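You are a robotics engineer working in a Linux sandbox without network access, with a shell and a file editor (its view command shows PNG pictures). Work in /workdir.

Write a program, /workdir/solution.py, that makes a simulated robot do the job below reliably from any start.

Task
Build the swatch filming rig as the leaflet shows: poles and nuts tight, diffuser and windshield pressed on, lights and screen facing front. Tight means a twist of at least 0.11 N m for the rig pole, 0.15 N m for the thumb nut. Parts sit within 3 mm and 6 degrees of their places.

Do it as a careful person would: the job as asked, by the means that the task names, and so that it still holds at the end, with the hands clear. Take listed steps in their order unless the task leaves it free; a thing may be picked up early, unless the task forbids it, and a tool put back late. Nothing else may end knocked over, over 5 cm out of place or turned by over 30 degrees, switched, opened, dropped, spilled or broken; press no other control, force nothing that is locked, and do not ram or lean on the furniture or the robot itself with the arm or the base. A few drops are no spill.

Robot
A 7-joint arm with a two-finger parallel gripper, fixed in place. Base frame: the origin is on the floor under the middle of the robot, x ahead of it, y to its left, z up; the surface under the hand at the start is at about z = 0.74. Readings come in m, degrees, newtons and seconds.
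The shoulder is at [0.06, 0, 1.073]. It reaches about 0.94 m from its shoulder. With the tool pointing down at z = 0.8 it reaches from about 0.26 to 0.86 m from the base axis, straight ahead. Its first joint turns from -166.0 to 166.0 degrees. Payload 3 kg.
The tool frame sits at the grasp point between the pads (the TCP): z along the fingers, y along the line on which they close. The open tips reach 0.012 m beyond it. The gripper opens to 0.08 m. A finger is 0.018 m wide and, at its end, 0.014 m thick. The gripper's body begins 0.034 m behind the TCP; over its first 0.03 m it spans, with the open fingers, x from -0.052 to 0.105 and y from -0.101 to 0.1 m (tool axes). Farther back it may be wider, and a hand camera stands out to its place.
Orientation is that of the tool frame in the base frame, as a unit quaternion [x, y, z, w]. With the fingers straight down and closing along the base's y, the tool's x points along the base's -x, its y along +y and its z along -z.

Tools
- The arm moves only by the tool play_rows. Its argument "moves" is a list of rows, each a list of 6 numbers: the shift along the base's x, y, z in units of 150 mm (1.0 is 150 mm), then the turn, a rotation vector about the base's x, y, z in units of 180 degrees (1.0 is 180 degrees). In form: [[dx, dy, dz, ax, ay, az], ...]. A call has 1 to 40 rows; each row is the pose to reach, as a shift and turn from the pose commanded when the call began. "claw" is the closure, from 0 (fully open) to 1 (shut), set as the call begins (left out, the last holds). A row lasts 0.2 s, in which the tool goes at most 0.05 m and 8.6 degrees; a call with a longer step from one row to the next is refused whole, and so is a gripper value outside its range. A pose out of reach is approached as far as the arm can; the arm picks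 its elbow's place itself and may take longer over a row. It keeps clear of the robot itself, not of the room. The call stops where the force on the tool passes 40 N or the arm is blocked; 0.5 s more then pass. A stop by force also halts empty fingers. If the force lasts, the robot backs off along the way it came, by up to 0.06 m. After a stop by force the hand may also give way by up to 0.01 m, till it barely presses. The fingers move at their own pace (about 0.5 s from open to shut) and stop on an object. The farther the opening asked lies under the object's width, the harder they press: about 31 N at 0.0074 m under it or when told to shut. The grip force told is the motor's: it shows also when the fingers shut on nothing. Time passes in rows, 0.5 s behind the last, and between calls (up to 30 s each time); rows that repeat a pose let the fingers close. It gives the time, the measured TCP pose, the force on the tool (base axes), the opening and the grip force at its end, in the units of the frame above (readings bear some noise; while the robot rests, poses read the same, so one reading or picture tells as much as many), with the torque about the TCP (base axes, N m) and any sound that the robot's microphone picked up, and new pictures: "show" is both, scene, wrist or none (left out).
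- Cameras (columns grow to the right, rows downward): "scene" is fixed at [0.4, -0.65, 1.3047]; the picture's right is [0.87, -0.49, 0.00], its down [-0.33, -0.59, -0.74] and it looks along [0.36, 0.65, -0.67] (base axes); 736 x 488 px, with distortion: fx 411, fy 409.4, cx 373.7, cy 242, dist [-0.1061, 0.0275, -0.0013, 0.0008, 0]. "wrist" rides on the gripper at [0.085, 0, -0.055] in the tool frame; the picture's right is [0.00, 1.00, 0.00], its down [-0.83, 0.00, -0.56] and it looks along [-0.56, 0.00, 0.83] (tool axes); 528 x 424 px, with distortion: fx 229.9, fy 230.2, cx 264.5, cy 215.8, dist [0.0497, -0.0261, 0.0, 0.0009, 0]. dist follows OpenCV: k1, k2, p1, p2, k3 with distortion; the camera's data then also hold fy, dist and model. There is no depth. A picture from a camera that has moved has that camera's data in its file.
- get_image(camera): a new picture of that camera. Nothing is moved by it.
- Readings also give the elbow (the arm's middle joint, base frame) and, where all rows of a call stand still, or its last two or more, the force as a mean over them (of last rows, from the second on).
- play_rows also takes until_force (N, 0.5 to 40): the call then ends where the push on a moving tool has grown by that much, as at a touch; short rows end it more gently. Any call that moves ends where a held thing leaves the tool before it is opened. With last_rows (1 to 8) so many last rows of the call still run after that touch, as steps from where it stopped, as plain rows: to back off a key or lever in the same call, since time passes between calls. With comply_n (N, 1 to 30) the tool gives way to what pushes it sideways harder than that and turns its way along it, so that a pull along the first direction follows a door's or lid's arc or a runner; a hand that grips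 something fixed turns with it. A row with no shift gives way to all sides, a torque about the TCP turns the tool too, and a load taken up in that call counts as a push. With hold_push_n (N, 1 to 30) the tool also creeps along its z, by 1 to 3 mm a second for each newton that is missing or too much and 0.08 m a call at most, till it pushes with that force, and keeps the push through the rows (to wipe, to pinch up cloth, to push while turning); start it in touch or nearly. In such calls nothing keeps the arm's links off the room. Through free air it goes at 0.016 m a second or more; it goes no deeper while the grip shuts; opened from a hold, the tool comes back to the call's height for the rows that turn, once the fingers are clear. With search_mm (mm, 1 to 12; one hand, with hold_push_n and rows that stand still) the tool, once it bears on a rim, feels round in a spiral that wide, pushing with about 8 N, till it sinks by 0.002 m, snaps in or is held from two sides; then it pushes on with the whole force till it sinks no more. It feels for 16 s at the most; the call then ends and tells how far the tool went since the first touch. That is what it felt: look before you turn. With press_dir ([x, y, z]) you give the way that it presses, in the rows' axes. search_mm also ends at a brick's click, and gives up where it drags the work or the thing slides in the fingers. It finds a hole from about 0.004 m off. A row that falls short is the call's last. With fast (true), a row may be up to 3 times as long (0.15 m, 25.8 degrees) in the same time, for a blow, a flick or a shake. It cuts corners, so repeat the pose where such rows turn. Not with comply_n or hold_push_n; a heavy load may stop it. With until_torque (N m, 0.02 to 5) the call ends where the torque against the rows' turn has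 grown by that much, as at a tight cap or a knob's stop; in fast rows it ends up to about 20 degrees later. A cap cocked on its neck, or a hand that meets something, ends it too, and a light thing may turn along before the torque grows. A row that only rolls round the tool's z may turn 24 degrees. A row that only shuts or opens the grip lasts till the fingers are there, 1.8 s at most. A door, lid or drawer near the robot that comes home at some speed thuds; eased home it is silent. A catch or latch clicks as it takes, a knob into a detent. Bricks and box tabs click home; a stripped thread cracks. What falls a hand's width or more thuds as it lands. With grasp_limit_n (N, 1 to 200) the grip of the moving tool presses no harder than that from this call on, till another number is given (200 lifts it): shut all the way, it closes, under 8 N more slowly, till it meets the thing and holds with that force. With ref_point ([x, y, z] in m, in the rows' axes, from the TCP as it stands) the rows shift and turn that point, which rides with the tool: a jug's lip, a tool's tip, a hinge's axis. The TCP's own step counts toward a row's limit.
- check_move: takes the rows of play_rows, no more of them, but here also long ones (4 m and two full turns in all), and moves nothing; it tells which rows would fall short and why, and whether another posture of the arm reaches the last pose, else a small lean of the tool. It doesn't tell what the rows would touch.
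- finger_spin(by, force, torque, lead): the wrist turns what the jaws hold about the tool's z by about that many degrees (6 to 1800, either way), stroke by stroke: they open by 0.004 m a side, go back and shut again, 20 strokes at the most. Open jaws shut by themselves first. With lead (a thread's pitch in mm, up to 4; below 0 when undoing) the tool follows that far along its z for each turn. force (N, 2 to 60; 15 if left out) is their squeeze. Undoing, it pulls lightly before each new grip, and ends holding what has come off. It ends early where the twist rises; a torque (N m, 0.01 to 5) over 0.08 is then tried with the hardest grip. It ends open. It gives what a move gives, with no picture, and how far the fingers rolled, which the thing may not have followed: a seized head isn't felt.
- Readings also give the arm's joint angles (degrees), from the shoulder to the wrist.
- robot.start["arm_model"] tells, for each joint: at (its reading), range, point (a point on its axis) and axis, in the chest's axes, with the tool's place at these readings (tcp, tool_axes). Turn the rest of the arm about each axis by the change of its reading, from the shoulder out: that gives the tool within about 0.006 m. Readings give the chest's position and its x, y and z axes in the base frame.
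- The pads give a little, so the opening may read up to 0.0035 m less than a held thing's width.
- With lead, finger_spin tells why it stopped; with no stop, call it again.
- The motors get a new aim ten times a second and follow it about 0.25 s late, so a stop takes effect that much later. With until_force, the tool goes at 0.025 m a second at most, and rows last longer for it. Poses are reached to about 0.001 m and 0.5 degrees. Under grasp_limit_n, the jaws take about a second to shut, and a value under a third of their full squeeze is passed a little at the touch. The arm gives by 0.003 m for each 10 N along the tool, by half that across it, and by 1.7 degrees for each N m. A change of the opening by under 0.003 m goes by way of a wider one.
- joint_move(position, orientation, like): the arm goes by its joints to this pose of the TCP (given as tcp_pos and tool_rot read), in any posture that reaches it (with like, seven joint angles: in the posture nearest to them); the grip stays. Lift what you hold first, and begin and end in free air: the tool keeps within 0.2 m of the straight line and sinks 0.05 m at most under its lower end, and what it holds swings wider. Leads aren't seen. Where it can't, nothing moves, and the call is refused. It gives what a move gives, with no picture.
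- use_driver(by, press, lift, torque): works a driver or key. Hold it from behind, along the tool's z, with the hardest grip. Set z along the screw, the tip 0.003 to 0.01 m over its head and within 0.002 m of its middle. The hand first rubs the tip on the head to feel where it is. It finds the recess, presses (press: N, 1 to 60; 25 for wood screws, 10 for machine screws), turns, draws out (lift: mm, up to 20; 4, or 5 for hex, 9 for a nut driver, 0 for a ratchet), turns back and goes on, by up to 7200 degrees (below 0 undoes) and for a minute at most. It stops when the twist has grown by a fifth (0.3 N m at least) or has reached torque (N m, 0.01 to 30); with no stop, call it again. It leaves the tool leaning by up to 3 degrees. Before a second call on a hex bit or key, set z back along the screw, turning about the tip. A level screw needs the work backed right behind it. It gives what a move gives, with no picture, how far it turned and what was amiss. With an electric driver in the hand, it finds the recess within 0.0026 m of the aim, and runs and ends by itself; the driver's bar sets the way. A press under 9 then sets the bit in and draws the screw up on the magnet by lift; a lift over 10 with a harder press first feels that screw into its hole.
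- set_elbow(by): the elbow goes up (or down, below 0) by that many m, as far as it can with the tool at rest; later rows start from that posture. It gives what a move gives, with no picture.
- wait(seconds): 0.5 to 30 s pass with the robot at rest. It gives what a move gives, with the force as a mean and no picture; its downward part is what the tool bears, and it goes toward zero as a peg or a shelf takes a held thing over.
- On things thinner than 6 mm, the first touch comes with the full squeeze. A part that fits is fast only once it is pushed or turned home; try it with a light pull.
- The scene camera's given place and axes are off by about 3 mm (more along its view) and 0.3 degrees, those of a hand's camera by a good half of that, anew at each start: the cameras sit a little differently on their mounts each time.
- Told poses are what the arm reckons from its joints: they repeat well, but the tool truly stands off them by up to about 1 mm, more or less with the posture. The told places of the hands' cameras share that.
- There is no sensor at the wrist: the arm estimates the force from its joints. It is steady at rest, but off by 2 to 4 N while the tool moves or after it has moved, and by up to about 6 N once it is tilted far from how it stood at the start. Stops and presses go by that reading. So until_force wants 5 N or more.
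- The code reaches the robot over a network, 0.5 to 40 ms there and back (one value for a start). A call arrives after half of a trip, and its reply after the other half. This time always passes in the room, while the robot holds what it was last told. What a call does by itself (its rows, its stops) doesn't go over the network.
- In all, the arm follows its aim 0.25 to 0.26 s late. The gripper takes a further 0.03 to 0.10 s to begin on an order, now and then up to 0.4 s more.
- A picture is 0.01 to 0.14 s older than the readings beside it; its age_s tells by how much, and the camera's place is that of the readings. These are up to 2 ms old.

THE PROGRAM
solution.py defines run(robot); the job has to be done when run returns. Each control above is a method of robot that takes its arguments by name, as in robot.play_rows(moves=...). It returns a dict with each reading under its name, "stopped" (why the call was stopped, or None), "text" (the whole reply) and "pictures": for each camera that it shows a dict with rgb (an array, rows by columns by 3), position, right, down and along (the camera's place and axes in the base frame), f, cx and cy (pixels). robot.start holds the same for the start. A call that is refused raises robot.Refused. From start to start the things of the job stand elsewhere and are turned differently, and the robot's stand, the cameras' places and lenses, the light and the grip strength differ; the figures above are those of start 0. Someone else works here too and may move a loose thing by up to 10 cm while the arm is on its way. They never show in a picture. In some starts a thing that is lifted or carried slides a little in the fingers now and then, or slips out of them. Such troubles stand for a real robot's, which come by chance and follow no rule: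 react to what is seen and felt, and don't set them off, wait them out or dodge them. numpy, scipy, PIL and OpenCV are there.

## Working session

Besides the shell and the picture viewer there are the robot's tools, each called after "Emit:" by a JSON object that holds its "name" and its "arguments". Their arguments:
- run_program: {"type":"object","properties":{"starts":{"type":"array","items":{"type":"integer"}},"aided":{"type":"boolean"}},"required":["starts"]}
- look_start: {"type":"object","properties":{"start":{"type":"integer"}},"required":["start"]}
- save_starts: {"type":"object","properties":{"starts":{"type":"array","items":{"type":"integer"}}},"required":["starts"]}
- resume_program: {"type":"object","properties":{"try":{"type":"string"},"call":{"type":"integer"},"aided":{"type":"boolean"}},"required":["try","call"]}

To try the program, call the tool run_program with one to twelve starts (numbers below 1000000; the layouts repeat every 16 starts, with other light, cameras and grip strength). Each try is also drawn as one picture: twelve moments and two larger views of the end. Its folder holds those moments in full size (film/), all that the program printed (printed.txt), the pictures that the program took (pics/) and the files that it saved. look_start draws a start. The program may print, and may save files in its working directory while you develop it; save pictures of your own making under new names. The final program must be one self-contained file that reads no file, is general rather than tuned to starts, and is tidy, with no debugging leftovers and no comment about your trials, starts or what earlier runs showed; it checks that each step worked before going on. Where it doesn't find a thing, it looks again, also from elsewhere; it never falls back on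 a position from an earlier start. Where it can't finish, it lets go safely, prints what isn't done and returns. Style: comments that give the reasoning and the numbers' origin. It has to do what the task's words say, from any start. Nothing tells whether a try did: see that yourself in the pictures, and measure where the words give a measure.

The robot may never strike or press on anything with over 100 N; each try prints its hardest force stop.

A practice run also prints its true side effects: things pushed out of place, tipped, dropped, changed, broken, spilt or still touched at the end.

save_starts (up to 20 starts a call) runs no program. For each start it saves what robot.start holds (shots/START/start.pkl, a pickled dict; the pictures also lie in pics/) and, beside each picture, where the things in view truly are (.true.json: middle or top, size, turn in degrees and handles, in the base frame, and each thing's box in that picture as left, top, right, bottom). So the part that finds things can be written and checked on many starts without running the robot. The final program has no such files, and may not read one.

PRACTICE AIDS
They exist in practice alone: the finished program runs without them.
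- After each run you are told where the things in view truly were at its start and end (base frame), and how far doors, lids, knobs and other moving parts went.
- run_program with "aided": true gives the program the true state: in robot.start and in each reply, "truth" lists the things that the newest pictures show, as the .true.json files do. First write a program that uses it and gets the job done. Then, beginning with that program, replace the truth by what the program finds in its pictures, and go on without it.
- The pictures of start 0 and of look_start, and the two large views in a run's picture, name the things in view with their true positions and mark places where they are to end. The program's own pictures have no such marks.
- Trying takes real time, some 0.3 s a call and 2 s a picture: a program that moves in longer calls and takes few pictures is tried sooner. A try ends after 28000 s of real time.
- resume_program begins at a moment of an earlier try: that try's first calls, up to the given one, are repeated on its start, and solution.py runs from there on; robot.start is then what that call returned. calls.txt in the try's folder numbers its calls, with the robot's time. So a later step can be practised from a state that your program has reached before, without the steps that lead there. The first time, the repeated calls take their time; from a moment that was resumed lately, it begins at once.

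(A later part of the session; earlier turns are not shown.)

```bash
cd /workdir && cat src/a_geom.py src/b_parts.py
```

```text
import copy
import functools
import itertools
from collections import Counter, namedtuple

import cv2
import numpy as np
from scipy import ndimage
from scipy.optimize import linprog
from scipy.spatial import KDTree
from scipy.spatial.transform import Rotation

# Lengths are in mm and angles in degrees, poses are 4 x 4 matrices in the base frame.
TABLE = 740.0
X, Y, Z = np.eye(3)


class Trouble(Exception):
    """A step did not work; the message says what was seen or felt."""


# ----------------------------------------------------------------------------- poses

def unit(v):
    return v / np.maximum(np.linalg.norm(v, axis=-1, keepdims=True), 1e-9)


def norm(v):
    return np.linalg.norm(v, axis=-1)


def dot(a, b):
    return (a * b).sum(-1)


def shift(*offset):
    pose = np.eye(4)
    pose[:3, 3] = np.ravel(offset)
    return pose


def turn(axis, degrees=1.0):
    """A turn by degrees about a unit axis, or by a rotation vector in degrees."""
    pose = np.eye(4)
    pose[:3, :3] = cv2.Rodrigues(np.radians(degrees) * np.asarray(axis, float))[0]
    return pose


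def inv(pose):
    return np.linalg.inv(pose)


def carry(pose, points):
    return np.asarray(points, float) @ pose[:3, :3].T + pose[:3, 3]


def carry_each(poses, points):
    """The points as carried by each of the poses: an array of poses by 3 by points."""
    return poses[:, :3, :3] @ points.T + poses[:, :3, 3:]


def rotvec(pose):
    return Rotation.from_matrix(pose[..., :3, :3]).as_rotvec(degrees=True)


def difference(a, b):
    """The shift and the rotation vector (base axes) that lead from pose a to pose b."""
    return b[:3, 3] - a[:3, 3], rotvec(b @ inv(a))


def nudged(pose, offset, rotation, about=None):
    about = pose[:3, 3] if about is None else about
    return shift(about + offset) @ turn(rotation) @ shift(-about) @ pose


def askew(pose):
    """The sine of the angle between the vertical and the pose's nearest axis."""
    return norm(np.sort(np.abs(pose[2, :3]))[:2])


def angle(a, b):
    return np.degrees(np.arccos(np.clip(dot(unit(a), unit(b)), -1, 1)))


def bearing(v):
    return np.degrees(np.arctan2(v[..., 1], v[..., 0]))


def wrap(degrees):
    return (degrees + 180) % 360 - 180


def spread(low, high, step):
    return np.linspace(low, high, max(2, int(np.ceil((high - low) / step)) + 1))


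# ----------------------------------------------------------------------------- solids
# One model of each thing serves for finding it, for measuring it and for keeping clear of it.
# Edges are cut into strokes of a few points each; averaging along a stroke tames the grain.

STROKE = 4

# Each paint's tone and its spread, measured against the table's white: the logarithms of its
# brightness, of red over green and of green over blue.
PAINTS = {"dark": ((-2.0, 0.02, 0.02), (1.45, 0.2, 0.25)), "metal": ((-0.6, -0.02, -0.025), (0.4, 0.06, 0.06)),
          "milky": ((-0.1, 0.012, 0.042), (0.8, 0.04, 0.032)), "white": ((-0.3, 0.03, 0.068), (0.8, 0.05, 0.042)),
          "cream": ((-0.1, 0.04, 0.11), (0.8, 0.07, 0.09)), "wood": ((-0.6, 0.21, 0.34), (0.9, 0.1, 0.15)),
          "red": ((-0.8, 1.35, 0.02), (0.9, 0.5, 0.2)), "pink": ((-0.8, 0.58, -0.23), (0.7, 0.2, 0.12)),
          "blue": ((-1.0, -0.36, -0.35), (0.7, 0.2, 0.18)), "teal": ((-0.6, -0.28, 0.05), (0.8, 0.18, 0.12)),
          "yellow": ((-0.6, 0.2, 0.9), (0.9, 0.13, 0.45)), "orange": ((-0.9, 0.52, 0.95), (0.9, 0.2, 0.5)),
          "diodes": ((-0.9, 0.06, 0.3), (0.8, 0.12, 0.3))}
# A mix of red, green and blue that rises on stepping off a paint. For the coloured paints it is
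# blind to grey, and so to shadows.
FADES = {"dark": (1, 1, 1), "cream": (-1, -1, -1), "red": (-4, 2, 2), "pink": (-3, 3, 0), "blue": (6, 0, -6),
         "yellow": (-1, -1, 2), "orange": (-1.5, 0, 1.5), "teal": (4, -2, -2), "white": (-3, -1, 4), "wood": (-2, 0, 2)}


def strokes(count):
    """Fractions of an edge's length, as count strokes."""
    return ((np.arange(count * STROKE) + 0.5) / (count * STROKE)).reshape(count, STROKE, 1)


def slab(origin, ray, low, high):
    """From where to where along a ray one coordinate lies between low and high."""
    ray = np.where(np.abs(ray) < 1e-9, 1e-9, ray)
    a, b = (low - origin) / ray, (high - origin) / ray
    return np.minimum(a, b), np.maximum(a, b)


def outside(excess):
    """Signed distance from the amounts by which points exceed a solid's bounds."""
    return norm(np.maximum(excess, 0)) + np.minimum(excess.max(-1), 0)


class Box:
    """A block; each extent is (low, high), or one number for a width about zero."""

    def __init__(self, x, y, z, paint=None, bevel=0.8):
        spans = [(-s / 2, s / 2) if np.isscalar(s) else sorted(s) for s in (x, y, z)]
        self.low, self.high = np.array(spans, float).T
        self.middle, self.half = (self.low + self.high) / 2, (self.high - self.low) / 2
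        self.paint, self.bevel = paint, bevel

    def edges(self):
        """Yields strokes with the normals of the two faces that meet there."""
        for k in range(3):
            along, first, second = np.roll(np.eye(3), -k, 0)
            reach = self.half[k] - min(max(self.bevel, 1.5), self.half[k] / 2)
            run = (2 * strokes(int(np.clip(round(reach / 4.5), 1, 8))) - 1) * reach * along
            for a, b in itertools.product((first, -first), (second, -second)):
                yield self.middle + (a + b) * self.half + run, a, b

    def flanks(self, eye):
        return []

    def skin(self, step):
        """Yields points on the surface with their normals."""
        for k in range(3):
            for side in (-1, 1):
                axes = [spread(low, high, step) for low, high in zip(self.low, self.high)]
                axes[k] = [self.middle[k] + side * self.half[k]]
                yield np.stack(np.meshgrid(*axes), -1).reshape(-1, 3), side * np.eye(3)[k]

    def distance(self, points):
        return outside(np.abs(points - self.middle) - self.half)

    def blocks(self, eye, rays, grow):
        enter, leave = slab(eye, rays, self.low - grow, self.high + grow)
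        return np.maximum(enter.max(-1), 0) < np.minimum(leave.min(-1), 1)


class Round:
    """A solid turned about z from (radius, height) pairs, with a bore right through if given."""

    def __init__(self, profile, paint=None, at=(0, 0), bore=0.0, bevel=0.4):
        self.radii, self.heights = np.array(profile, float).T
        self.at = np.array([*at, 0.0])
        self.paint, self.bore, self.bevel = paint, bore, bevel
        self.low, self.high = (self.at + side * self.radii.max() * (X + Y) + self.heights[end] * Z
                               for side, end in ((-1, 0), (1, -1)))

    @staticmethod
    def spokes(turns):
        return np.cos(2 * np.pi * turns) * X + np.sin(2 * np.pi * turns) * Y

    def edges(self):
        for end, cap in ((0, -Z), (-1, Z)):
            for radius, side in ((self.radii[end], 1), (self.bore, -1)):
                if radius > 1.5:
                    out = self.spokes(strokes(int(np.clip(1.2 * radius, 6, 28))))
                    yield self.at + radius * out + self.heights[end] * Z, cap, side * out

    def flanks(self, eye):
        """Yields the strokes where the line of sight grazes the wall, with the wall's normals."""
        eye, widest = eye - self.at, self.radii.argmax()
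        if norm(eye[:2]) < 1.5 * self.radii[widest] and 0 < widest < len(self.radii) - 1:
            out = self.spokes(strokes(16))
            yield self.at + self.radii[widest] * out + self.heights[widest] * Z, out
        for r0, r1, z0, z1 in zip(self.radii, self.radii[1:], self.heights, self.heights[1:]):
            part = 0.05 + 0.9 * strokes(int(np.ceil((z1 - z0) / 11)))
            radius, z, slope = r0 + (r1 - r0) * part, z0 + (z1 - z0) * part, (r0 - r1) / (z1 - z0)
            cosine = (radius + slope * (z - eye[2])) / max(norm(eye[:2]), 1e-6)
            if np.abs(cosine).max() < 0.95 and z1 - z0 > 1.2:
                for side in (-1, 1):
                    out = self.spokes(bearing(eye) / 360 + side * np.arccos(cosine) / (2 * np.pi))
                    yield self.at + radius * out + z * Z, unit(out + slope * Z)

    def skin(self, step):
        def ring(radius):
            count = max(1, int(2 * np.pi * radius / step) + 1)
            return self.spokes(np.arange(count)[:, None] / count)

        for z in spread(self.heights[0], self.heights[-1], step):
            for radius, side in ((np.interp(z, self.heights, self.radii), 1), (self.bore, -1)):
                if radius:
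                    yield self.at + radius * ring(radius) + z * Z, side * ring(radius)
        for end, cap in ((0, -Z), (-1, Z)):
            for radius in spread(self.bore, self.radii[end], step)[bool(self.bore):-1]:
                yield self.at + radius * ring(radius) + self.heights[end] * Z, cap

    def distance(self, points):
        radius, z = norm(points[..., :2] - self.at[:2]), points[..., 2]
        radial = radius - np.interp(z, self.heights, self.radii)
        if self.bore:
            radial = np.maximum(radial, self.bore - radius)
        return outside(np.stack([radial, np.maximum(self.heights[0] - z, z - self.heights[-1])], -1))

    def blocks(self, eye, rays, grow):
        eye = eye - self.at
        square = np.maximum(dot(rays[..., :2], rays[..., :2]), 1e-9)
        nearest = -dot(rays[..., :2], eye[..., :2]) / square
        miss = norm(eye[..., :2]) ** 2 - nearest ** 2 * square

        def chord(radius):
            half = np.sqrt(np.maximum(radius ** 2 - miss, 0) / square)
            return nearest - half, nearest + half

        hit = np.zeros(rays.shape[:-1], bool)
        for k in range(len(self.radii) - 1):
            # A cone counts as its outer cylinder when grown, as its inner one when shrunk.
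            radius = (max if grow > 0 else min)(self.radii[k:k + 2]) + grow
            low, high = slab(eye[..., 2], rays[..., 2], self.heights[k] - grow, self.heights[k + 1] + grow)
            enter, leave = chord(radius)
            enter, leave = np.maximum(np.maximum(enter, low), 0), np.minimum(np.minimum(leave, high), 1)
            into, out_of = chord(self.bore and self.bore - grow)
            hit |= (enter < leave) & ~((into <= enter) & (leave <= out_of))
        return hit


def rim(width, depth, at):
    """The mouth of an oblong pocket in a top face, as strokes with their faces' normals."""
    for along, across, length, span in ((X, Y, width, depth), (Y, X, depth, width)):
        run = (strokes(int(np.clip(round(length / 12), 1, 4))) - 0.5) * (length - 2) * along
        for side in (-1, 1):
            yield np.array(at) + run + side * span / 2 * across, Z, -side * across


class Shape:
    """A rigid thing made of solids. Marks are further edges and decals further paint, without bulk.

    creases: whether the edges between two faces in view show. sought: the paints it is found by.
    """

    def __init__(self, *solids, marks=(), decals=(), creases=True, sought=(), step=4.0):
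        self.solids, self.creases = solids, creases
        self.sought = sought or tuple(solid.paint for solid in solids if solid.paint)[:1]
        edges, skin = [], []
        for index, solid in enumerate(solids):
            def exposed(points):
                gaps = [other.distance(points) for other in solids if other is not solid]
                return np.min(gaps + [np.ones(points.shape[:-1])], 0) > 0.3

            for points, a, b in solid.edges():
                edge = np.stack(np.broadcast_arrays(points, a, b, solid.bevel, FADES.get(solid.paint, 0)), 1)
                edges.append(edge[exposed(points).all(1)])
            for points, normals in solid.skin(step):
                skin.append(np.stack(np.broadcast_arrays(points, normals, index), 1)[exposed(points)])
        edges += [np.stack(np.broadcast_arrays(*edge, 0, 0), 1) for mark in marks for edge in mark]
        self.edges = np.concatenate(edges).transpose(1, 0, 2, 3)
        # The points are shuffled, so that the first few are a fair sample of the surface.
        self.points, self.normals, owner = np.random.default_rng(0).permutation(np.concatenate(skin)).transpose(1, 0, 2)
        self.paints = np.array([solid.paint for solid in solids], object)[owner[:, 0].astype(int)]
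        for decal in decals:
            self.paints[decal.distance(self.points) < 0] = decal.paint
        self.middle = (self.points.min(0) + self.points.max(0)) / 2
        self.radius = norm(self.points - self.middle).max()
        self.bounds = np.array([(solid.low, solid.high) for solid in solids])
        self.corners = np.array([c for box in self.bounds for c in itertools.product(*box.T)])

    def distance(self, points):
        return np.min([solid.distance(points) for solid in self.solids], 0)

    def blocks(self, eye, points, grow):
        """Whether the thing, grown by so much, stands between the eye and each point."""
        return np.any([solid.blocks(eye, points - eye, grow) for solid in self.solids], 0)

    def outline(self, eye):
        """The strokes seen from eye: points, direction across, fade, and which form the silhouette."""
        points, a, b, bevel, fade = self.edges
        sight = unit(points - eye)
        facing_a, facing_b = -dot(a, sight).mean(1), -dot(b, sight).mean(1)
        outer = facing_a * facing_b < 0
        across = unit(np.cross(np.cross(a, b), sight))
        across *= np.where(dot(across, a + b).sum(1) < 0, -1, 1)[:, None, None]
        rounded = points + bevel * (np.where(outer[:, None, None], across, unit(a + b)) - a - b)
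        keep = outer | (self.creases & (np.minimum(facing_a, facing_b) > 0.2))
        found = [(points[keep], rounded[keep], across[keep], fade[keep, 0], outer[keep])]
        for solid in self.solids:
            found += [(p, p, n, np.ones((len(p), 3)) * FADES.get(solid.paint, 0), np.ones(len(p), bool))
                      for p, n in solid.flanks(eye)]
        columns = [np.concatenate(column) for column in zip(*found)]
        seen = ~self.blocks(eye, columns[0], -0.6).any(1)
        points, rounded, across, fade, outer = (column[seen] for column in columns)
        before_itself = self.blocks(eye, 2 * (points + 1.5 * across) - eye, -0.1).any(1)
        return rounded, across, fade, outer & ~before_itself


class Body:
    """A shape at a pose."""

    def __init__(self, shape, pose):
        self.shape, self.pose = shape, pose

    @property
    def middle(self):
        return carry(self.pose, self.shape.middle)

    @property
    def points(self):
        return carry(self.pose, self.shape.points)

    def distance(self, points):
        return self.shape.distance(carry(inv(self.pose), points))

    def blocks(self, eye, points, grow):
        rays = points - eye
        along = np.clip(dot(rays, self.middle - eye) / dot(rays, rays), 0, 1)
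        near = norm(eye + along[..., None] * rays - self.middle) < self.shape.radius + grow
        if near.any():
            back = inv(self.pose)
            near[near] = self.shape.blocks(carry(back, eye), carry(back, points[near]), grow)
        return near


# ----------------------------------------------------------------------------- the kit
# Sizes are measured on close pictures of the parts. A part's x runs to the right and its y to
# the back as the leaflet draws it, z up from its lowest face; the two rings have z along the
# direction in which they shine.

# Where a part may be pinched: closing axis, width there, points between the pads, reluctance.
Grip = namedtuple("Grip", "axis width anchors cost", defaults=[0.0])
# How a part may be found: the axis that points up, and how high it stands in which holder.
Rest = namedtuple("Rest", "up height holder", defaults=[0.0, None])


class Kind(Shape):
    """A kind of part.

    steady: how it may be set down. tips: how it comes to rest if let go leaning so far to one side.
    rough: turns that the shutting fingers may give it, with the width that they then span. turns: in how
    many turns about z it fits alike. sunk: fingers keep above this z. dislike: what a grasp costs extra,
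    given the tool's pose in the part's frame. telltale: the side with print or a hole, if little else
    tells its top from its bottom. leans: turns about its pivot in which it can rest in a socket or slot.
    """

    def __init__(self, name, *solids, rests=(Rest(Z),), steady=(), tips=(), grips=(), rough=(), turns=1, sunk=-99,
                 dislike=lambda tool: 0, telltale=None, pivot=0 * Z, leans=(), **more):
        super().__init__(*solids, **more)
        self.name, self.rests, self.steady, self.grips, self.rough = name, rests, steady, grips, rough
        self.tips, self.sunk, self.dislike, self.telltale = tips, sunk, dislike, telltale
        self.pivot, self.leans = pivot, [0 * Z, *leans]
        self.alike = np.array([turn(Z, 360 * k / turns) for k in range(turns)])

    def leaning(self, lean):
        return nudged(np.eye(4), 0, lean, self.pivot)

    def resting(self, up, height=0.0):
        """Its pose when it rests over the base frame's origin with the given axis up."""
        pose = turn(X, 180) if up[2] < -0.999 else turn(unit(np.cross(up, Z)), angle(up, Z))
        x, y, _ = carry(pose, self.middle)
        return shift(-x, -y, TABLE + height - carry(pose, self.points)[:, 2].min()) @ pose


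def rests(*ups):
    return [Rest(up) for up in ups]


DECK = 24.0                     # height of the foot's top
STUD_X, STUD_Y = 95.0, 30.0     # the foot's two studs
POLE_BODY = 75.0
BAR_TOP = 16.0
SOCKET_X = 60.0                 # the bar's outer sockets; a third lies between them
PEG, PEG_LENGTH = 11.4, 12.0    # the square peg of the microphone and both lights
RING_PEG_END = 147.0            # from the ring light's centre
RING_LEAN = 8.5                 # how far it can lean in its socket and still rest there
RING_FACE, GROOVE = 16.0, 3.0
DIFFUSER_RADIUS = 59.0
ROUND = 24                      # the turns in which a round part is tried

PARTS_BLOCK = Shape(Box((-83, 27), 44, (-6, 12.5), "wood", 2.0))
FILTER_HOLDER = Shape(Box(60, 40, (-4, 15), "wood", 2.0))
PHONE_STAND = Shape(Box(100, 56, (-6, 20.5), "wood", 2.0))
REMOTE_HOLDER = Kind("remote's holder", Box(50, 40, (-4, 12), "wood", 2.0), turns=2)

FOOT = Kind(
    "rig foot", Box(230, 120, (0, DECK), "dark", 1.0),
    *[Round([(3, DECK), (3, 32), (2.2, 33)], at=(x, STUD_Y)) for x in (-STUD_X, STUD_X)],
    marks=[rim(62, 25, (0, 20, DECK - 0.5)), rim(76, 11, (0, -40, DECK - 0.5)), rim(32, 12, (80, -30, DECK - 0.5))],
    step=6)
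POLE = Kind(
    "rig pole", Round([(11, 0), (11, POLE_BODY)], "metal"), Round([(3, POLE_BODY), (3, 98), (2, 99)]),
    rests=rests(Z, X), steady=[Z], turns=ROUND, grips=[Grip(Y, 22, [66 * Z, 52 * Z])])
BATTERY = Kind(
    "battery pack", Box(60, 23, (0, 34), "white", 2.5), rests=rests(Z, Y, X), steady=[Z], turns=2,
    tips=[(Z, 15, Y), (Y, 15, -Z)], grips=[Grip(Y, 23, [20 * Z]), Grip(X, 60, [20 * Z], 0.5)], telltale=Z)
BAR = Kind(
    "cross bar", Box(220, 26, (0, BAR_TOP), "dark", 1.0),
    marks=[rim(size, size, (x, 0, BAR_TOP - 0.5))
           for size, places in ((12.5, (-SOCKET_X, 0, SOCKET_X)), (7, (-STUD_X, STUD_X))) for x in places],
    rough=[(nudged(np.eye(4), 0, by * X, -13 * np.sign(by) * Y), 26) for by in (-10, -5, 5, 10)],
    rests=rests(Z, Y), steady=[Z], turns=2,
    grips=[Grip(Y, 26, [8 * Z]), *[Grip(Y, 26, [(-x, 0, 8), (x, 0, 8)], cost) for x, cost in ((30, 1), (60, 5), (95, 14))]])
NUT = Kind(
    "thumb nut", Round([(12.7, 0), (12.7, 15.8)], "red", bevel=1.0), rests=rests(Z, X), steady=[Z], turns=ROUND,
    tips=[(Z, 30, X), (X, 15, -Z)], grips=[Grip(Y, 25.5, [7.5 * Z])], telltale=-Z)
# How the microphone's peg is turned is seen in the hand, unless the camera leans over its head.
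MICROPHONE = Kind(
    "microphone", Box(PEG, PEG, (0, PEG_LENGTH), bevel=0.5), Round([(10.4, PEG_LENGTH), (10.4, 45)], "blue", bevel=1.2),
    Round([(7.9, 45), (7.9, 64), (5.5, 69)], "metal"), rests=rests(Z, X), steady=[Z], turns=4,
    grips=[Grip(turn(Z, by)[:3, 0], 20.8, [34 * Z]) for by in range(0, 90, 15)],
    dislike=lambda tool: 8 * (tool[2, 0] > 0.01))
FILL_LIGHT = Kind(
    "fill light", Box(PEG, PEG, (0, PEG_LENGTH), bevel=0.5), Round([(8.5, PEG_LENGTH), (8.5, 30)]),
    Box(39.6, (-8.2, 13.8), (30, 70), "dark", 1.0),
    *[Box((20 * side, 23 * side), (-16, 2), (30, 70), "dark", 0.4) for side in (-1, 1)],
    *[Box((16.3 * side, 20 * side), (-16, -13), (30, 70), "dark", 0.4) for side in (-1, 1)],
    Box(40, (-16, -8), (30, 33), "dark", 0.4), decals=[Box(34, (-9, -7), (33, 67), "diodes")],
    rests=[Rest(Z, 6, PARTS_BLOCK), *rests(-Y, Y, X, -X, -Z, Z)], steady=[-Y, Y, Z], tips=[(-Y, 15, -Z)],
    grips=[Grip(X, 46, [(0, -6, 54)]), Grip(Y, 30, [(x, -1.1, 54) for x in (-12, 12)], 12)])
FILTER = Kind(
    "colour filter", Box(38, 3, (0, 50), "orange", 0.3), rests=[Rest(Z, 4, FILTER_HOLDER), Rest(Y)], steady=[Y],
    turns=2, grips=[Grip(Y, 3, [42 * Z]), Grip(X, 38, [42 * Z, 49 * Z], 2.0)])
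WINDSHIELD = Kind(
    "foam windshield", Round([(12, 0), (14.1, 3), (14.6, 17), (14.2, 28.5), (11, 33.7), (1, 35.5)], "pink"),
    rests=rests(Z, X), steady=[Z], tips=[(Z, 15, X)], turns=ROUND, grips=[Grip(Y, 28, [17 * Z])], telltale=-Z)
# The ring light's face lies at the bottom of a groove, which takes the diffuser with 1 mm of play.
RING_LIGHT = Kind(
    "ring light", Round([(62, 0), (62, RING_FACE + GROOVE)], "dark", bore=60.7, bevel=0),
    Round([(40.2, 0), (40.2, RING_FACE + GROOVE)], "dark", bore=38, bevel=0),
    Round([(60.3, RING_FACE), (60.3, RING_FACE + 0.5)], "cream", bore=40.6, bevel=0),
    Round([(61, 0), (61, RING_FACE)], "dark", bore=40),
    Box(22, (PEG_LENGTH - RING_PEG_END, -60), (0, RING_FACE), "dark"),
    Box(PEG, (-RING_PEG_END, PEG_LENGTH - RING_PEG_END), (8 - PEG / 2, 8 + PEG / 2), bevel=0.5),
    creases=False, sought=("dark", "cream"), rests=rests(Z, -Z), steady=[Z, -Z],
    grips=[Grip(X, 22, [(0, -78, 8), (0, -90, 8)]), Grip(X, 24, [(-50, 0, 9), (50, 0, 9)], 2.0)],
    pivot=(PEG_LENGTH / 2 - RING_PEG_END) * Y, leans=RING_LEAN * np.array([X, -X, Z, -Z]),
    dislike=lambda tool: max(abs(tool[2, 3] - 8) - 7, 0))
RING_STEM = Shape(*RING_LIGHT.solids[4:], creases=False)
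DIFFUSER = Kind(
    "diffuser ring", Round([(DIFFUSER_RADIUS, 0), (DIFFUSER_RADIUS, 11)], "milky", bore=41), steady=[Z], turns=ROUND,
    sunk=GROOVE, grips=[Grip(X, 18, [(50, 0, z) for z in (6.3, 7.3, 8.1)])],
    dislike=lambda tool: angle(tool[:3, 2], -Z) / 4)
REMOTE = Kind(
    "shutter remote", Box(30, 9.5, (0, 50), "yellow", 2.5), decals=[Box(15, 10, (26, 42), "dark"), Box(9, 10, (11, 20))],
    rests=[Rest(Z), Rest(Z, 4, REMOTE_HOLDER), *rests(Y, X)], steady=[Z], turns=2,
    rough=[(turn(Z, by), 32) for by in (-40, -20, 20, 40)],
    grips=[Grip(X, 30, [36 * Z, 47 * Z]), Grip(Y, 9.5, [40 * Z], 1.0)])
PHONE = Kind(
    "phone", Box(74, 9, (0, 146), "teal", 3.0), decals=[Box(70, (-5, -4), (3, 143), "dark")], sought=("dark", "teal"),
    rests=[Rest(Z, 6, PHONE_STAND), *rests(-Y, Y, Z)], steady=[Z, -Y], pivot=7 * Z, leans=(6 * X, -6 * X),
    grips=[Grip(X, 74, [125 * Z, 105 * Z, 80 * Z]), Grip(Y, 9, [125 * Z], 1.0)])
# The leaflet is a board that leans back by 30 degrees. It is found by its dark last picture.
LEAFLET = Shape(Box(420, (0, 3), (-1, 304), bevel=0), step=8)
LEAFLET_PICTURE = Kind("leaflet", Box((61, 191), (-0.3, 0), (11.5, 78.5), "dark", 0),
                       sought=("dark", "red", "teal", "pink"), rests=[Rest(turn(X, 30)[:3, 2], 17)])

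# One step of the leaflet. seat: the part's place in the foot's frame. guides: what it has to
# meet. entry: how far it slides from the first touch to its seat. torque: how tight, in N m.
Step = namedtuple("Step", "name kind seat guides entry torque", defaults=[0.0])
BAR_SEAT = shift(0, STUD_Y, DECK + POLE_BODY)
SOCKET = BAR_SEAT @ shift(0, 0, BAR_TOP - PEG_LENGTH)
RING_SEAT = SOCKET @ shift(0, RING_FACE / 2, RING_PEG_END) @ turn(X, 90)
# The leaflet's panels, in order. Within a panel the order is free; the low part had best come
# first, as the tall ones would be in the hand's way.
PANELS = [
    [Step("battery pack", BATTERY, shift(0, 20, 12), ["foot"], 12),
     Step("left pole", POLE, shift(-STUD_X, STUD_Y, DECK), ["foot"], 9, 0.11),
     Step("right pole", POLE, shift(STUD_X, STUD_Y, DECK), ["foot"], 9, 0.11)],
    [Step("cross bar", BAR, BAR_SEAT, ["left pole", "right pole"], 24)],
    [Step("left nut", NUT, BAR_SEAT @ shift(-STUD_X, 0, BAR_TOP), ["left pole", "cross bar"], 8, 0.15),
     Step("right nut", NUT, BAR_SEAT @ shift(STUD_X, 0, BAR_TOP), ["right pole", "cross bar"], 8, 0.15)],
    [Step("fill light", FILL_LIGHT, SOCKET @ shift(SOCKET_X, 0, 0), ["cross bar"], PEG_LENGTH),
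     Step("microphone", MICROPHONE, SOCKET @ shift(-SOCKET_X, 0, 0), ["cross bar"], PEG_LENGTH)],
    [Step("colour filter", FILTER, SOCKET @ shift(SOCKET_X, -10.5, 33), ["fill light"], 37),
     Step("windshield", WINDSHIELD, SOCKET @ shift(-SOCKET_X, 0, 44), ["microphone"], 24)],
    [Step("ring light", RING_LIGHT, RING_SEAT, ["cross bar"], PEG_LENGTH)],
    [Step("diffuser", DIFFUSER, RING_SEAT @ shift(0, 0, RING_FACE), ["ring light"], GROOVE)],
    [Step("shutter remote", REMOTE, shift(80, -30, 8), ["foot"], 16),
     Step("phone", PHONE, shift(0, -40, 6), ["foot"], 18)]]
STEPS = [step for panel in PANELS for step in panel]
PANEL_OF = {step.name: number for number, panel in enumerate(PANELS) for step in panel}
```

```bash
cd /workdir && sed -n 1,203p src/c_view.py; cat src/f_find.py
```

```text
# ----------------------------------------------------------------------------- pictures

class Mount:
    """Where a camera sits on its carrier (the tool or the base): as told, and the error found in that."""

    def __init__(self, picture, carrier):
        told = shift(1000 * np.asarray(picture["position"]))
        axes = np.array([picture[name] for name in ("right", "down", "along")], float).T
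        told[:3, :3] = Rotation.from_matrix(axes).as_matrix()
        self.told, self.error = inv(carrier) @ told, np.eye(4)


class View:
    """One picture. Its place is reckoned from the tool's pose, so that eye and hand share one error."""

    def __init__(self, picture, mount, carrier, covers=()):
        self.mount, self.carrier, self.covers = mount, carrier, list(covers)
        self.focal = np.array([picture["f"], picture.get("fy", picture["f"])])
        self.centre = np.array([picture["cx"], picture["cy"]])
        self.dist = picture.get("dist", np.zeros(5))
        rgb = np.asarray(picture["rgb"], np.float32)
        self.size = np.array(rgb.shape[1::-1])
        few = cv2.blur(rgb, (5, 5))[:2 * len(rgb) // 3:4, ::4].reshape(-1, 3)
        level = few.min(1)
        self.rgb = rgb / np.median(few[level >= np.percentile(level, 70)], 0)

    def tone(self):
        smooth = cv2.GaussianBlur(self.rgb, None, 0.9) + 0.03
        return np.log(np.dstack([smooth.mean(2), smooth[..., :2] / smooth[..., 1:]]))

    def unhidden(self):
        """An image that is 0 at the picture's border and where the hand is in the way, else 1."""
        return np.pad(1 - self.silhouette(self.covers)[2:-2, 2:-2], 2)

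    def from_hand(self):
        """The same picture placed in the tool's frame, in which a held part keeps still."""
        view = copy.copy(self)
        view.carrier, view.covers = np.eye(4), [Body(self.covers[0].shape, np.eye(4))]
        return view

    def silhouette(self, bodies):
        pixels = np.mgrid[1:self.size[0]:3, 1:self.size[1]:3].T.astype(np.float32)
        rays = cv2.undistortPoints((pixels.reshape(-1, 1, 2) - self.centre) / self.focal, np.eye(3), np.array(self.dist))
        far = carry(self.pose, 3000 * np.c_[rays[:, 0], np.ones(len(rays))]).reshape(*pixels.shape[:2], 3)
        hit = sum((body.blocks(self.eye, far, 2) for body in bodies), np.zeros(pixels.shape[:2])) > 0
        return cv2.resize(hit.astype(np.float32), self.size)

    @property
    def pose(self):
        return self.carrier @ self.mount.told @ self.mount.error

    @property
    def eye(self):
        return self.pose[:3, 3]

    def project(self, points):
        """Pixels of base-frame points (OpenCV's lens model); far off the picture if out of view."""
        local = carry(inv(self.pose), points)
        depth = np.maximum(local[..., 2], 1e-3)
        x, y = np.clip(local[..., 0] / depth, -9, 9), np.clip(local[..., 1] / depth, -9, 9)
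        k1, k2, p1, p2, k3 = self.dist
        r = x * x + y * y
        gain = 1 + r * (k1 + r * (k2 + r * k3))
        bent = np.stack([x * gain + 2 * p1 * x * y + p2 * (r + 2 * x * x),
                         y * gain + 2 * p2 * x * y + p1 * (r + 2 * y * y)], -1)
        return np.where(r[..., None] < 2.6, bent * self.focal + self.centre, -999).astype(np.float32)

    def sees(self, points, others=(), margin=3):
        pixels = self.project(points)
        seen = ((pixels > margin) & (pixels < self.size - 1 - margin)).all(-1)
        for body in [*self.covers, *others]:
            if seen.any():
                seen[seen] = ~body.blocks(self.eye, points[seen] + 3 * unit(self.eye - points[seen]), 1.2)
        return seen

    def sample(self, points, image):
        return read_off(image, self.project(points))


def read_off(image, pixels):
    values = cv2.remap(image, pixels.reshape(len(pixels), -1, 2), None, cv2.INTER_LINEAR,
                       borderMode=cv2.BORDER_REPLICATE)
    return values.reshape(pixels.shape[:-1] + image.shape[2:])


class Edges:
    """How the colour changes across a body's strokes, up to reach pixels to either side."""

    STEP = 0.5

    def __init__(self, body, views, others, reach):
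        self.offsets = np.arange(-reach, reach + 0.01, self.STEP)
        columns = []
        for index, view in enumerate(views):
            points, across, fade, outer = body.shape.outline(carry(inv(body.pose), view.eye))
            points, across = carry(body.pose, points), across @ body.pose[:3, :3].T
            seen = view.sees(points, [other for other in others if other is not body]).all(1)
            if seen.any():
                points, across = points[seen], across[seen]
                pixel = 1 / np.maximum(norm(view.project(points + across) - view.project(points)).mean(1), 0.05)
                line = points[:, :, None] + across[:, :, None] * np.outer(pixel, self.offsets)[:, None, :, None]
                columns.append((points.mean(1), unit(across.mean(1)), outer[seen], pixel,
                                np.full(len(points), index), view.sample(line, view.rgb).mean(1), fade[seen]))
        self.count = sum(len(column[0]) for column in columns)
        if self.count:
            self.points, self.across, self.outer, self.pixel, self.view, colours, fade = (
                np.concatenate(column) for column in zip(*columns))
            slope = ndimage.gaussian_filter1d(colours, 0.6 / self.STEP, 1, order=1, mode="nearest")
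            steep = norm(slope) / np.sqrt(3)
            least = steep * np.where(fade.any(1), 0.1, 1)[:, None]
            self.slope = np.clip(dot(slope, fade[:, None]), least, steep) / self.STEP

    def strength(self):
        # A step of 2 % of the table's brightness per pixel is about where grain ends.
        return self.slope ** 2 / (self.slope ** 2 + 0.02 ** 2)

    def nearest(self, width):
        """Offset (pixels) and strength of the likeliest step within about width of each stroke."""
        before, here, after = self.slope[:, :-2], self.slope[:, 1:-1], self.slope[:, 2:]
        likely = here * ((here >= before) & (here > after)) * np.exp(-0.5 * (self.offsets[1:-1] / width) ** 2)
        best = (np.arange(self.count), likely.argmax(1))
        bend = np.maximum(2 * here[best] - before[best] - after[best], 1e-9)
        between = np.clip((after[best] - before[best]) / (2 * bend), -0.5, 0.5)
        return self.offsets[1:-1][best[1]] + between * self.STEP, self.strength()[:, 1:-1][best] * (likely[best] > 0)

    def support(self, moves):
        """How well a step is borne out where each stroke gets to by each of its moves (pixels)."""
        leading = self.slope / (ndimage.maximum_filter1d(self.slope, 13, 1) + 1e-9)
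        peaks = self.strength() * np.sqrt(leading) * (self.slope == ndimage.maximum_filter1d(self.slope, 3, 1))
        # A pixel's doubt in the picture, and 0.7 mm in the model.
        doubt = 0.7 + (0.7 / self.pixel[:, None]) ** 2
        near = np.max([np.roll(peaks, lag, 1) * np.exp(-0.5 * (lag * self.STEP) ** 2 / doubt) for lag in range(-6, 7)], 0)
        index = np.rint((moves - self.offsets[0]) / self.STEP).astype(int) + 1
        return np.take_along_axis(np.pad(near, ((0, 0), (1, 1))), np.clip(index, 0, len(self.offsets) + 1), 1)

    def levers(self, about, axes=np.eye(3)):
        """Pixels that each stroke moves per mm of shift and per degree of turn about a point."""
        spin = np.radians(np.cross(self.points - about, self.across))
        return np.hstack([self.across @ axes, spin @ axes]) / self.pixel[:, None]

    def pulls(self, width):
        """Offsets with their weights for least squares."""
        offset, strength = self.nearest(width)
        return offset, strength * np.where(self.outer, 1, 0.2) / (1 + (2 * offset / width) ** 2) ** 2 / 0.4 ** 2


def fit(bodies, views, slack, others=(), axes=np.eye(3), about=None, widths=(4, 2.5, 1.5, 1.2, 1.0)):
    """Moves bodies as one onto their edges; returns how far they went.

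    slack says how far they may be off. Both are 3 shifts and 3 turns along the given axes.
    """
    about = np.mean([body.middle for body in bodies], 0) if about is None else about
    prior = np.diag(1 / np.maximum(np.array(slack, float), 1e-3) ** 2)
    starts, moved = [body.pose for body in bodies], np.zeros(6)
    for width in widths:
        normal, pull = prior.copy(), -prior @ moved
        for view in views:
            sums = np.zeros((6, 7))
            for body in bodies:
                edges = Edges(body, [view], [*bodies, *others], np.ceil(2 * width) + 2)
                if edges.count:
                    offset, weight = edges.pulls(width)
                    levers = edges.levers(about + axes @ moved[:3], axes)
                    sums += levers.T * weight @ np.c_[levers, offset]
            # However many edges a picture has, it tells no more than is known of its camera's pose.
            doubt = np.repeat([0.15 + norm(view.eye - about) / 1000, 0.07], 3) ** 2
            sums = np.linalg.solve(np.eye(6) + sums[:, :6] * doubt, sums)
            normal, pull = normal + sums[:, :6], pull + sums[:, 6]
        moved += np.linalg.solve(normal, pull)
        for body, start in zip(bodies, starts):
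            body.pose = nudged(start, axes @ moved[:3], axes @ moved[3:], about)
    return moved


def peg_turn(microphone, views):
    """By how much the microphone's square peg is turned, in pictures taken from one place.

    The peg is small and shiny, so steps either way count, and all may be off by 2 pixels.
    """
    view, run, half = views[0], spread(-5, 5, 0.5)[:, None], PEG / 2 - 0.2
    points, along = np.r_[half * X + run * Y, half * (X + Y) + (run + 6) * Z], np.repeat([Y, Z], len(run), 0)
    images = [np.sqrt(cv2.GaussianBlur(view.rgb.mean(2), None, 0.7)) for view in views]
    moves = np.mgrid[-2:2.1:0.5, -2:2.1:0.5].reshape(2, -1).T.astype(np.float32)
    barrel = Body(Shape(MICROPHONE.solids[1]), microphone.pose)

    def score(by):
        sides = microphone.pose @ turn(Z, by) @ MICROPHONE.alike
        here, on = (carry_each(sides, these).transpose(0, 2, 1) for these in (points, points + along))
        hidden = Body(MICROPHONE, sides[0]).blocks(view.eye, here + unit(view.eye - here), -0.4)
        seen = ~hidden & ~barrel.blocks(view.eye, here, 0.8)
        pixels = view.project(here) + moves[:, None, None]
        across = unit(view.project(on) - view.project(here))[..., ::-1] * np.float32([0.7, -0.7])
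        steps = seen * [read_off(image, pixels + across) - read_off(image, pixels - across) for image in images]
        edges = (steps / np.hypot(steps, 0.03)).reshape(len(images), len(moves), 8, -1).sum(3)
        return (np.abs(edges).sum((0, 2)) * np.exp(-dot(moves, moves) / 40)).max() / np.sqrt(seen.sum() + 1)

    return max(range(-44, 46, 2), key=score)




# ----------------------------------------------------------------------------- finding things

CELL = 5.0
STAND, REACH = 270.0, 1020.0        # how far the robot's own dark stand reaches, and how far its hand
# Ratings under which a thing counts as gone, and from which as seen and as seen for sure.
GONE, SEEN, SURE = 0.2, 0.36, 0.5
NEARBY = np.mgrid[-4:5:2, -4:5:2, :1].reshape(3, -1).T      # shifts by which a known place may be off


def likeness(tone, *paints):
    misfit = np.min([dot(off, off) for off in ((tone - PAINTS[paint][0]) / PAINTS[paint][1] for paint in paints)], 0)
    return (1 / (1 + misfit ** 3)).astype(np.float32)


def rate(body, views, others, shifts=np.zeros((1, 3))):
    """From 0 to 1, how well the pictures show a body's edges and paints if it is moved by each shift."""
    others = [other for other in others if other is not body]
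    edges = Edges(body, views, others, 6 + np.ceil(norm(shifts).max() / 2))
    if not edges.count:
        return np.zeros(len(shifts))
    weight = np.where(edges.outer, 1, 0.3)
    sharp = weight @ edges.support(edges.across @ shifts.T / edges.pixel[:, None]) / (weight.sum() + 2)
    shape, alike = body.shape, [np.zeros((2, len(shifts)))]
    some = np.flatnonzero(shape.paints)[:150]
    for view in views:
        eye = carry(inv(body.pose), view.eye)
        seen = some[dot(shape.normals[some], unit(eye - shape.points[some])) > 0.35]
        points = carry(body.pose, shape.points[seen] - 0.5 * shape.normals[seen])
        shown = ~shape.blocks(eye, shape.points[seen], -0.3) & view.sees(points, others)
        alike += [likeness(view.sample(points[shown & (shape.paints[seen] == paint), None] + shifts, view.tone), paint)
                  for paint in set(shape.paints[seen[shown]])]
    return sharp * np.sqrt(np.concatenate(alike).mean(0))


def yaw_sector(kind, up):
    """The turn about the vertical after which a resting part looks the same again; 0 if it is round."""
    alike = sum(dot(pose[:3, :3] @ up, up) > 0.999 for pose in kind.alike)
    return 360 / alike if alike < ROUND else 0


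def best_views(body, views, others, count):
    """The views that show most of a body, and from as many sides as may be."""
    points = body.points[:20]
    sights = np.reshape([view.eye - body.middle for view in views], (-1, 3))
    worth = np.array([view.sees(points, others).mean() * view.focal[0] for view in views]) / (norm(sights) + 150)
    chosen = []
    while len(chosen) < count and worth.max(initial=0) > 0:
        chosen.append(views[worth.argmax()])
        worth *= np.minimum(norm(unit(sights) - unit(sights[worth.argmax()])) / 0.5, 1)
    return chosen


class Search:
    """Looks for parts on the table, in several pictures at once."""

    def __init__(self, views, borders, leaflet):
        self.views, self.borders, self.leaflet, self.grid = views, borders, leaflet, table_grid((400, 0), 900)
        self.images = {}

    def painted(self, view, paints):
        """For each pixel, how like the paints it is and whether it counts; the leaflet shows all paints."""
        if (view, paints) not in self.images:
            alike, counts = likeness(view.tone, *paints), view.unhidden * (1 - view.silhouette(self.leaflet))
            if "milky" in paints:
                # Its tint is hardly other than the table's, but it shows as a band lighter than either side.
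                alike *= cv2.morphologyEx(view.tone[..., 0], cv2.MORPH_TOPHAT, np.ones((31, 31))) > 0.1
            self.images[view, paints] = np.dstack([alike * counts, counts])
        return self.images[view, paints]

    def spots(self, part, others):
        """Yields places where the pictures agree on a patch of a part's paint, of about its size."""
        height = np.median(part.points[np.isin(part.shape.paints, part.shape.sought), 2]) - TABLE
        points, size = self.grid + height * Z, min(part.shape.radius, 60)
        alike, shown = sum(view.sample(points, self.painted(view, part.shape.sought)) for view in self.views).T
        allowed = within(self.borders, points, 10) & (norm(points[..., :2]) > STAND) & (norm(points[..., :2]) < REACH)
        share = (alike / (shown + 0.7)).T ** 2 * allowed
        for other in others:
            near = norm(points - other.middle) < other.shape.radius + 8
            share[near] *= other.distance(points[near]) > 8
        patch = ndimage.gaussian_filter(share, size / 3 / CELL) - ndimage.gaussian_filter(share, 1.5 * size / CELL)
        patch *= allowed
        enough = max(patch.max() / 6, 0.003)
        while patch.max() > enough:
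            spot = points[np.unravel_index(patch.argmax(), patch.shape)]
            yield spot * (X + Y)
            patch[norm(points - spot) < max(0.7 * part.shape.radius, 28)] = 0

    def guess(self, shapes, pose, others):
        """The turn and shift of a pose in which the shapes' outlines hold most of their paint, and its score."""
        part = Body(shapes[0], pose)
        # A spot of the diffuser lies on its ring, far from its middle.
        step, reach = max(part.shape.radius / 9, 4), 9 if part.shape is DIFFUSER else 5
        shifts = step * np.mgrid[-reach:reach + 1, -reach:reach + 1, :1].reshape(3, -1).T
        poses = np.array([nudged(pose, 0, yaw * Z, part.middle)
                          for yaw in spread(0, yaw_sector(part.shape, pose[2, :3]), 12)[:-1]])
        views, scores = best_views(part, self.views, others, 6), []
        for shape in shapes:
            points, a, b = shape.edges[:3, ::len(shape.edges[0]) // 40 + 1, 1]
            probes = np.r_[points + 1.2 * step * unit(a + b), (shape.points + 1.2 * step * shape.normals)[:24],
                           (shape.points - 1.5 * shape.normals)[:40]]
            sums = np.zeros((len(shifts), len(poses), 2, 2))
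            for view in views:
                eyes = carry_each(inv(poses), view.eye[None]).transpose(0, 2, 1)
                inside, hidden = (one.blocks(eyes, 2 * probes - eyes, 0) for one in (shape, part.shape))
                sides = np.stack([inside, ~inside], 1) & ((shape is part.shape) | ~hidden[:, None])
                moves = view.project(part.middle + shifts) - view.project(part.middle)
                pixels = view.project(carry_each(poses, probes).transpose(0, 2, 1)) + moves[:, None, None]
                sums += sides.astype(np.float32) @ read_off(self.painted(view, shape.sought), pixels)
            scores.append(sums[..., 0] / (sums[..., 1] + 20) @ [1, -1])
        by, which = np.unravel_index(np.argmax(np.mean(scores, 0)), scores[0].shape)
        return np.mean(scores, 0).max(), shift(shifts[by]) @ poses[which]

    def find(self, kind, others, props):
        """The best sighting of a part that is none of the others: its rating, the part and any holder.

        It is sought on the table, and then on top of the props.
        """
        best, found = 0.0, []
        alike = [other for other in others if set(other.shape.sought) & set(kind.sought)]
        for on_top, rest in itertools.product([False] + [True] * bool(props), kind.rests):
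            if on_top and rest.holder:
                continue
            # Once it is seen for sure, the other ways of resting need only be tried on that spot.
            sure, shapes = best > SURE, [kind] + [rest.holder] * bool(rest.holder)
            pose, beside = kind.resting(rest.up, rest.height + 6 * on_top), alike if on_top else others
            spots = [found[0].middle * (X + Y)] if sure else self.spots(Body(kind, pose), beside)
            for some in itertools.batched(itertools.islice(spots, 10 if on_top else 30), 10):
                guesses = [self.guess(shapes, shift(spot) @ pose, beside) for spot in some]
                guesses = [guess for guess in guesses if on_top or not overlaps(Body(kind, guess[1]), others, 0.25)]
                for _, guess in sorted(guesses, key=lambda guess: -guess[0])[:2]:
                    bodies = [Body(shape, guess) for shape in shapes]
                    views = best_views(bodies[0], self.views, beside, 5)
                    rating = settle_on(bodies[0], views, props) if on_top else settle(bodies, views, others)
                    if rating > best + 0.03 * (sure + on_top) and not overlaps(bodies[0], others, 0.1):
                        best, found = rating, bodies
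                if best > SURE:
                    break
        return best, found


def table_grid(centre, reach):
    steps = np.arange(-reach, reach + 1, CELL)
    return np.dstack(np.meshgrid(centre[0] + steps, centre[1] + steps, [TABLE], indexing="ij"))


def within(borders, points, margin):
    return np.all([points @ normal < offset - margin for normal, offset in [*borders, (-Z, 0)]], 0)


def overlaps(part, others, share):
    points = part.points[:100]
    return any((other.distance(points) < -0.5).mean() > share for other in others
               if norm(other.middle - part.middle) < other.shape.radius + part.shape.radius)


def right_way_up(part, views):
    """A part's pose, turned over if its telltale face proves to be at the other end."""
    kind = part.shape
    depth = (kind.points @ kind.telltale).max()
    band = depth * kind.telltale + np.mgrid[-10:11, -2:3, :1].reshape(3, -1).T * [kind.points[:, 0].max() / 15, 1, 1]

    def evidence(levels):
        # A plain face varies by under 6 %; print makes that over 10 %, and a hole is over 40 % darker than its rim.
        if kind is BATTERY:
            return levels.std() - 0.075
        return min(levels[:10].mean(), levels[-10:].mean()) - levels[40:65].mean() - 0.2

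    def shown(pose):
        points, normal = carry(pose, band), pose[:3, :3] @ kind.telltale
        facing = [unit(view.eye - points[0]) @ normal * view.sees(points).all() for view in views]
        view = views[np.argmax(facing)]
        return evidence(view.sample(points, view.tone)[:, 0]) * (max(facing) > 0.25)

    print("label", shown(part.pose), shown(part.pose @ shift(2 * kind.middle[2] * Z) @ turn(X, 180)))
    return max(part.pose, part.pose @ shift(2 * kind.middle[2] * Z) @ turn(X, 180), key=shown)


def lengthwise(bar, views, others):
    """The bar's pose, shifted along it to where its ends and holes show; a fit heeds little but its long sides."""
    fine = spread(-2, 2, 0.5)[:, None] * X
    poses = [bar.pose @ shift(by * X) for by in range(-40, 41, 4)]
    ratings = np.array([rate(Body(BAR, pose), views, others, fine @ pose[:3, :3].T) for pose in poses])
    which, by = np.unravel_index(ratings.argmax(), ratings.shape)
    return poses[which] @ shift(fine[by])


def settle(bodies, views, others, reach=12, reversed_worth=1.0):
    """Brings a resting part (with its holder) to the shift and turn that rate best; returns the rating.

    One whose two ends differ is also tried end for end, where its rating counts by reversed_worth.
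    """
    part, kind = bodies[0], bodies[0].shape
    sector, step = yaw_sector(kind, part.pose[2, :3]), min(350 / kind.radius, 12)
    shifts = np.mgrid[-reach:reach + 1:2, -reach:reach + 1:2, :1].reshape(3, -1).T
    painted = kind.points[np.isin(kind.paints, kind.sought)]

    def best_near(pose, *ends):
        yaws = np.array([end + by * step for end in ends for by in range(-2, 3)] if sector else [0])
        turned = [nudged(pose, 0, yaw * Z, carry(pose, (painted.min(0) + painted.max(0)) / 2)) for yaw in yaws]
        ratings = np.array([sum(rate(Body(body.shape, at), views, others, shifts) for body in bodies) for at in turned])
        ratings[yaws > 90] *= reversed_worth
        which, by = np.unravel_index(ratings.argmax(), ratings.shape)
        return shift(shifts[by]) @ turned[which]

    pose = best_near(part.pose, 0, *[180] * bool(sector == 360 and kind.telltale is None))
    if kind is RING_LIGHT:
        # The ring outweighs its stem in the rating, so the stem is sought by itself, all round.
        pose = best_near(max((pose @ turn(Z, by) for by in range(0, 360, 6)),
                             key=lambda at: rate(Body(RING_STEM, at), views[:3], others, NEARBY).max()), 0)
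    for body in bodies:
        body.pose = pose
    fit(bodies, views, (3, 3, 0.3, 0, 0, 8 * bool(sector)), others, widths=(2, 1.5, 1.2))
    return np.mean([rate(body, views, [*others, *bodies]) for body in bodies])


def settle_on(part, views, props):
    """As settle, for a part that is raised and tilted by the low things under it; 0 if there are none."""
    under = np.concatenate([prop.points for prop in props])
    under = under[under[:, 2] < TABLE + LOW]
    for reach in (12, 6, 0):
        points = part.points
        floor = np.array([under[near, 2].max(initial=TABLE) for near in KDTree(under[:, :2]).query_ball_point(points[:, :2], 3)])
        if floor.max() == TABLE:
            return 0
        # It rests where its middle is lowest with none of its points under the floor.
        levers = np.c_[np.ones(len(points)), np.cross(points - part.middle, Z)[:, :2]]
        rise, *tilt = linprog(X, -levers, points[:, 2] - floor, bounds=[(None, None)] + [(-0.4, 0.4)] * 2).x
        part.pose = nudged(part.pose, rise * Z, np.degrees([*tilt, 0]), part.middle)
        if reach:
            settle([part], views, props, reach)
    fit([part], views, (2, 2, 2, 4, 4, 3), props)
    return rate(part, views, props)[0]


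def slide_in_hand(held, first, views, downs):
    """How a held part has moved since the first picture, or None. All is in the tool's frame.

    It may have slid in one of the given directions and swivelled between the pads; a ring that is
    held by its wall can also droop.
    """
    kind = held.shape
    by_wall = kind in (RING_LIGHT, DIFFUSER) and abs(held.middle[1]) > 20
    slack = (2, 1, 2, 3, 3, 3) if by_wall else (2, 0.1, 2, 0.1, 3, 0.1)

    def fitted(pose, these, *widths):
        body = Body(kind, pose)
        fit([body], these, slack, about=0 * Z, widths=widths)
        return body.pose

    def way(pose):
        return norm(carry(pose, kind.points[:60]) - carry(before, kind.points[:60])).max()

    def worth(pose, these=views):
        return rate(Body(kind, pose), these, [])[0] / (1 + way(pose) / 150)

    # Comparing fit with fit cancels the errors of the model and the camera.
    before = fitted(held.pose, [first], 2, 1.5)
    as_planned = worth(before, [first]) > SEEN
    # The shutting fingers may have pushed it aside.
    downs = downs if as_planned else [*downs, *np.cross(downs[0], [Y, -Y])]
    starts = [shift(by * down) @ turn(Y, swivel) @ before
              for by, down in [(0, Z), *itertools.product((3, 6, 9, 12, 16, 20, 25, 30), downs)]
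              for swivel in (range(-20, 21, 5) if by < 15 else (-8, 0, 8))]
    starts += [turn(axis, by) @ before for axis in (X, Z) for by in (-8, -4, 4, 8) if by_wall]
    likely = sorted((fitted(start, views[:1], 8, 4) for start in starts), key=worth)[-3:]
    now = max((fitted(pose, views, 2.5, 2, 1.5) for pose in [before, *likely]), key=worth)
    print("   slide", kind.name, "%.2f %.2f / %.2f %.2f way %.1f" % (worth(before, [first]), worth(now, [first]), worth(before), worth(now), way(now)), (now @ inv(before))[:3, 3].round(1), rotvec(now @ inv(before)).round(1))
    # The ring light fills the picture; a smaller part has to fit clearly better before a move is believed.
    margin = 0 if kind is RING_LIGHT else 0.15 * worth(before) + 0.03
    # What would fit the first picture better as well is a fault of the model.
    margin += as_planned * max(worth(now, [first]) - worth(before, [first]), 0)
    return now @ inv(before) if way(now) > 0.7 and worth(now) > max(worth(before) + margin, SEEN) else None


def table_borders(views, leaflet, foot):
    """The table's edges as (outward normal, offset): the straight lines beyond which it is darker."""
    levels = [np.where(view.unhidden > view.silhouette([leaflet]) + 0.5, view.tone[..., 0], np.nan) for view in views]
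    standing = np.r_[foot.points, leaflet.points]

    def border(yaw):
        out, along = turn(Z, bearing(leaflet.pose[:3, 0]) + yaw)[:3, :2].T
        offsets, sideways = (standing @ out).max() + np.arange(0, 500, CELL), foot.middle @ along + spread(-500, 500, 20)
        lines = TABLE * Z + offsets[:, None, None] * out + sideways[:, None] * along
        level = np.array([view.sample(lines, image) for view, image in zip(views, levels)])
        drop = level[:, :-4] - level[:, 4:]
        share = (drop > 0.12).sum((0, 2)) / (np.isfinite(drop).sum((0, 2)) + 10)
        return share.max(), out, offsets[share.argmax() + 2]

    frames = [[border(askew + side) for side in range(0, 360, 90)] for askew in range(-20, 21)]
    best = max(frames, key=lambda frame: sum(share for share, *_ in frame))
    return [(out, offset) for share, out, offset in best if share > 0.45]


def other_things(views, bodies, borders):
    """Points in whatever else stands on the table: where no picture sees through to a plain surface."""
    def busy(view):
        steps = cv2.morphologyEx(view.tone, cv2.MORPH_GRADIENT, np.ones((3, 3)))
        marked = (steps[..., 0] > 0.2) | (norm(view.tone[..., 1:]) > 0.14)
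        known = view.silhouette(bodies)
        return np.dstack([cv2.morphologyEx(marked * (1 - known), cv2.MORPH_CLOSE, np.ones((13, 13))), 1 - known])

    grid = table_grid((400, 0), 1000)[::2, ::2]
    on_table = within(borders, grid, 30)
    images = [busy(view) * view.unhidden[..., None] for view in views]
    known = KDTree(np.concatenate([body.points for body in bodies]))
    # What stands on the table is unbroken from there up, so each level is sought over the last.
    filled, found = on_table, []
    for height in range(12, 320, 14):
        points = grid + height * Z
        taken, shown = np.moveaxis(sum(view.sample(points, image) for view, image in zip(views, images)), 2, 0)
        filled = on_table & ndimage.binary_dilation(filled) & (taken > 0.7 * shown + 0.6)
        filled[filled] = known.query(points[filled], distance_upper_bound=20)[0] > 15
        found.append(grid[filled] + (height + 7) * Z)
    return np.concatenate(found)
```

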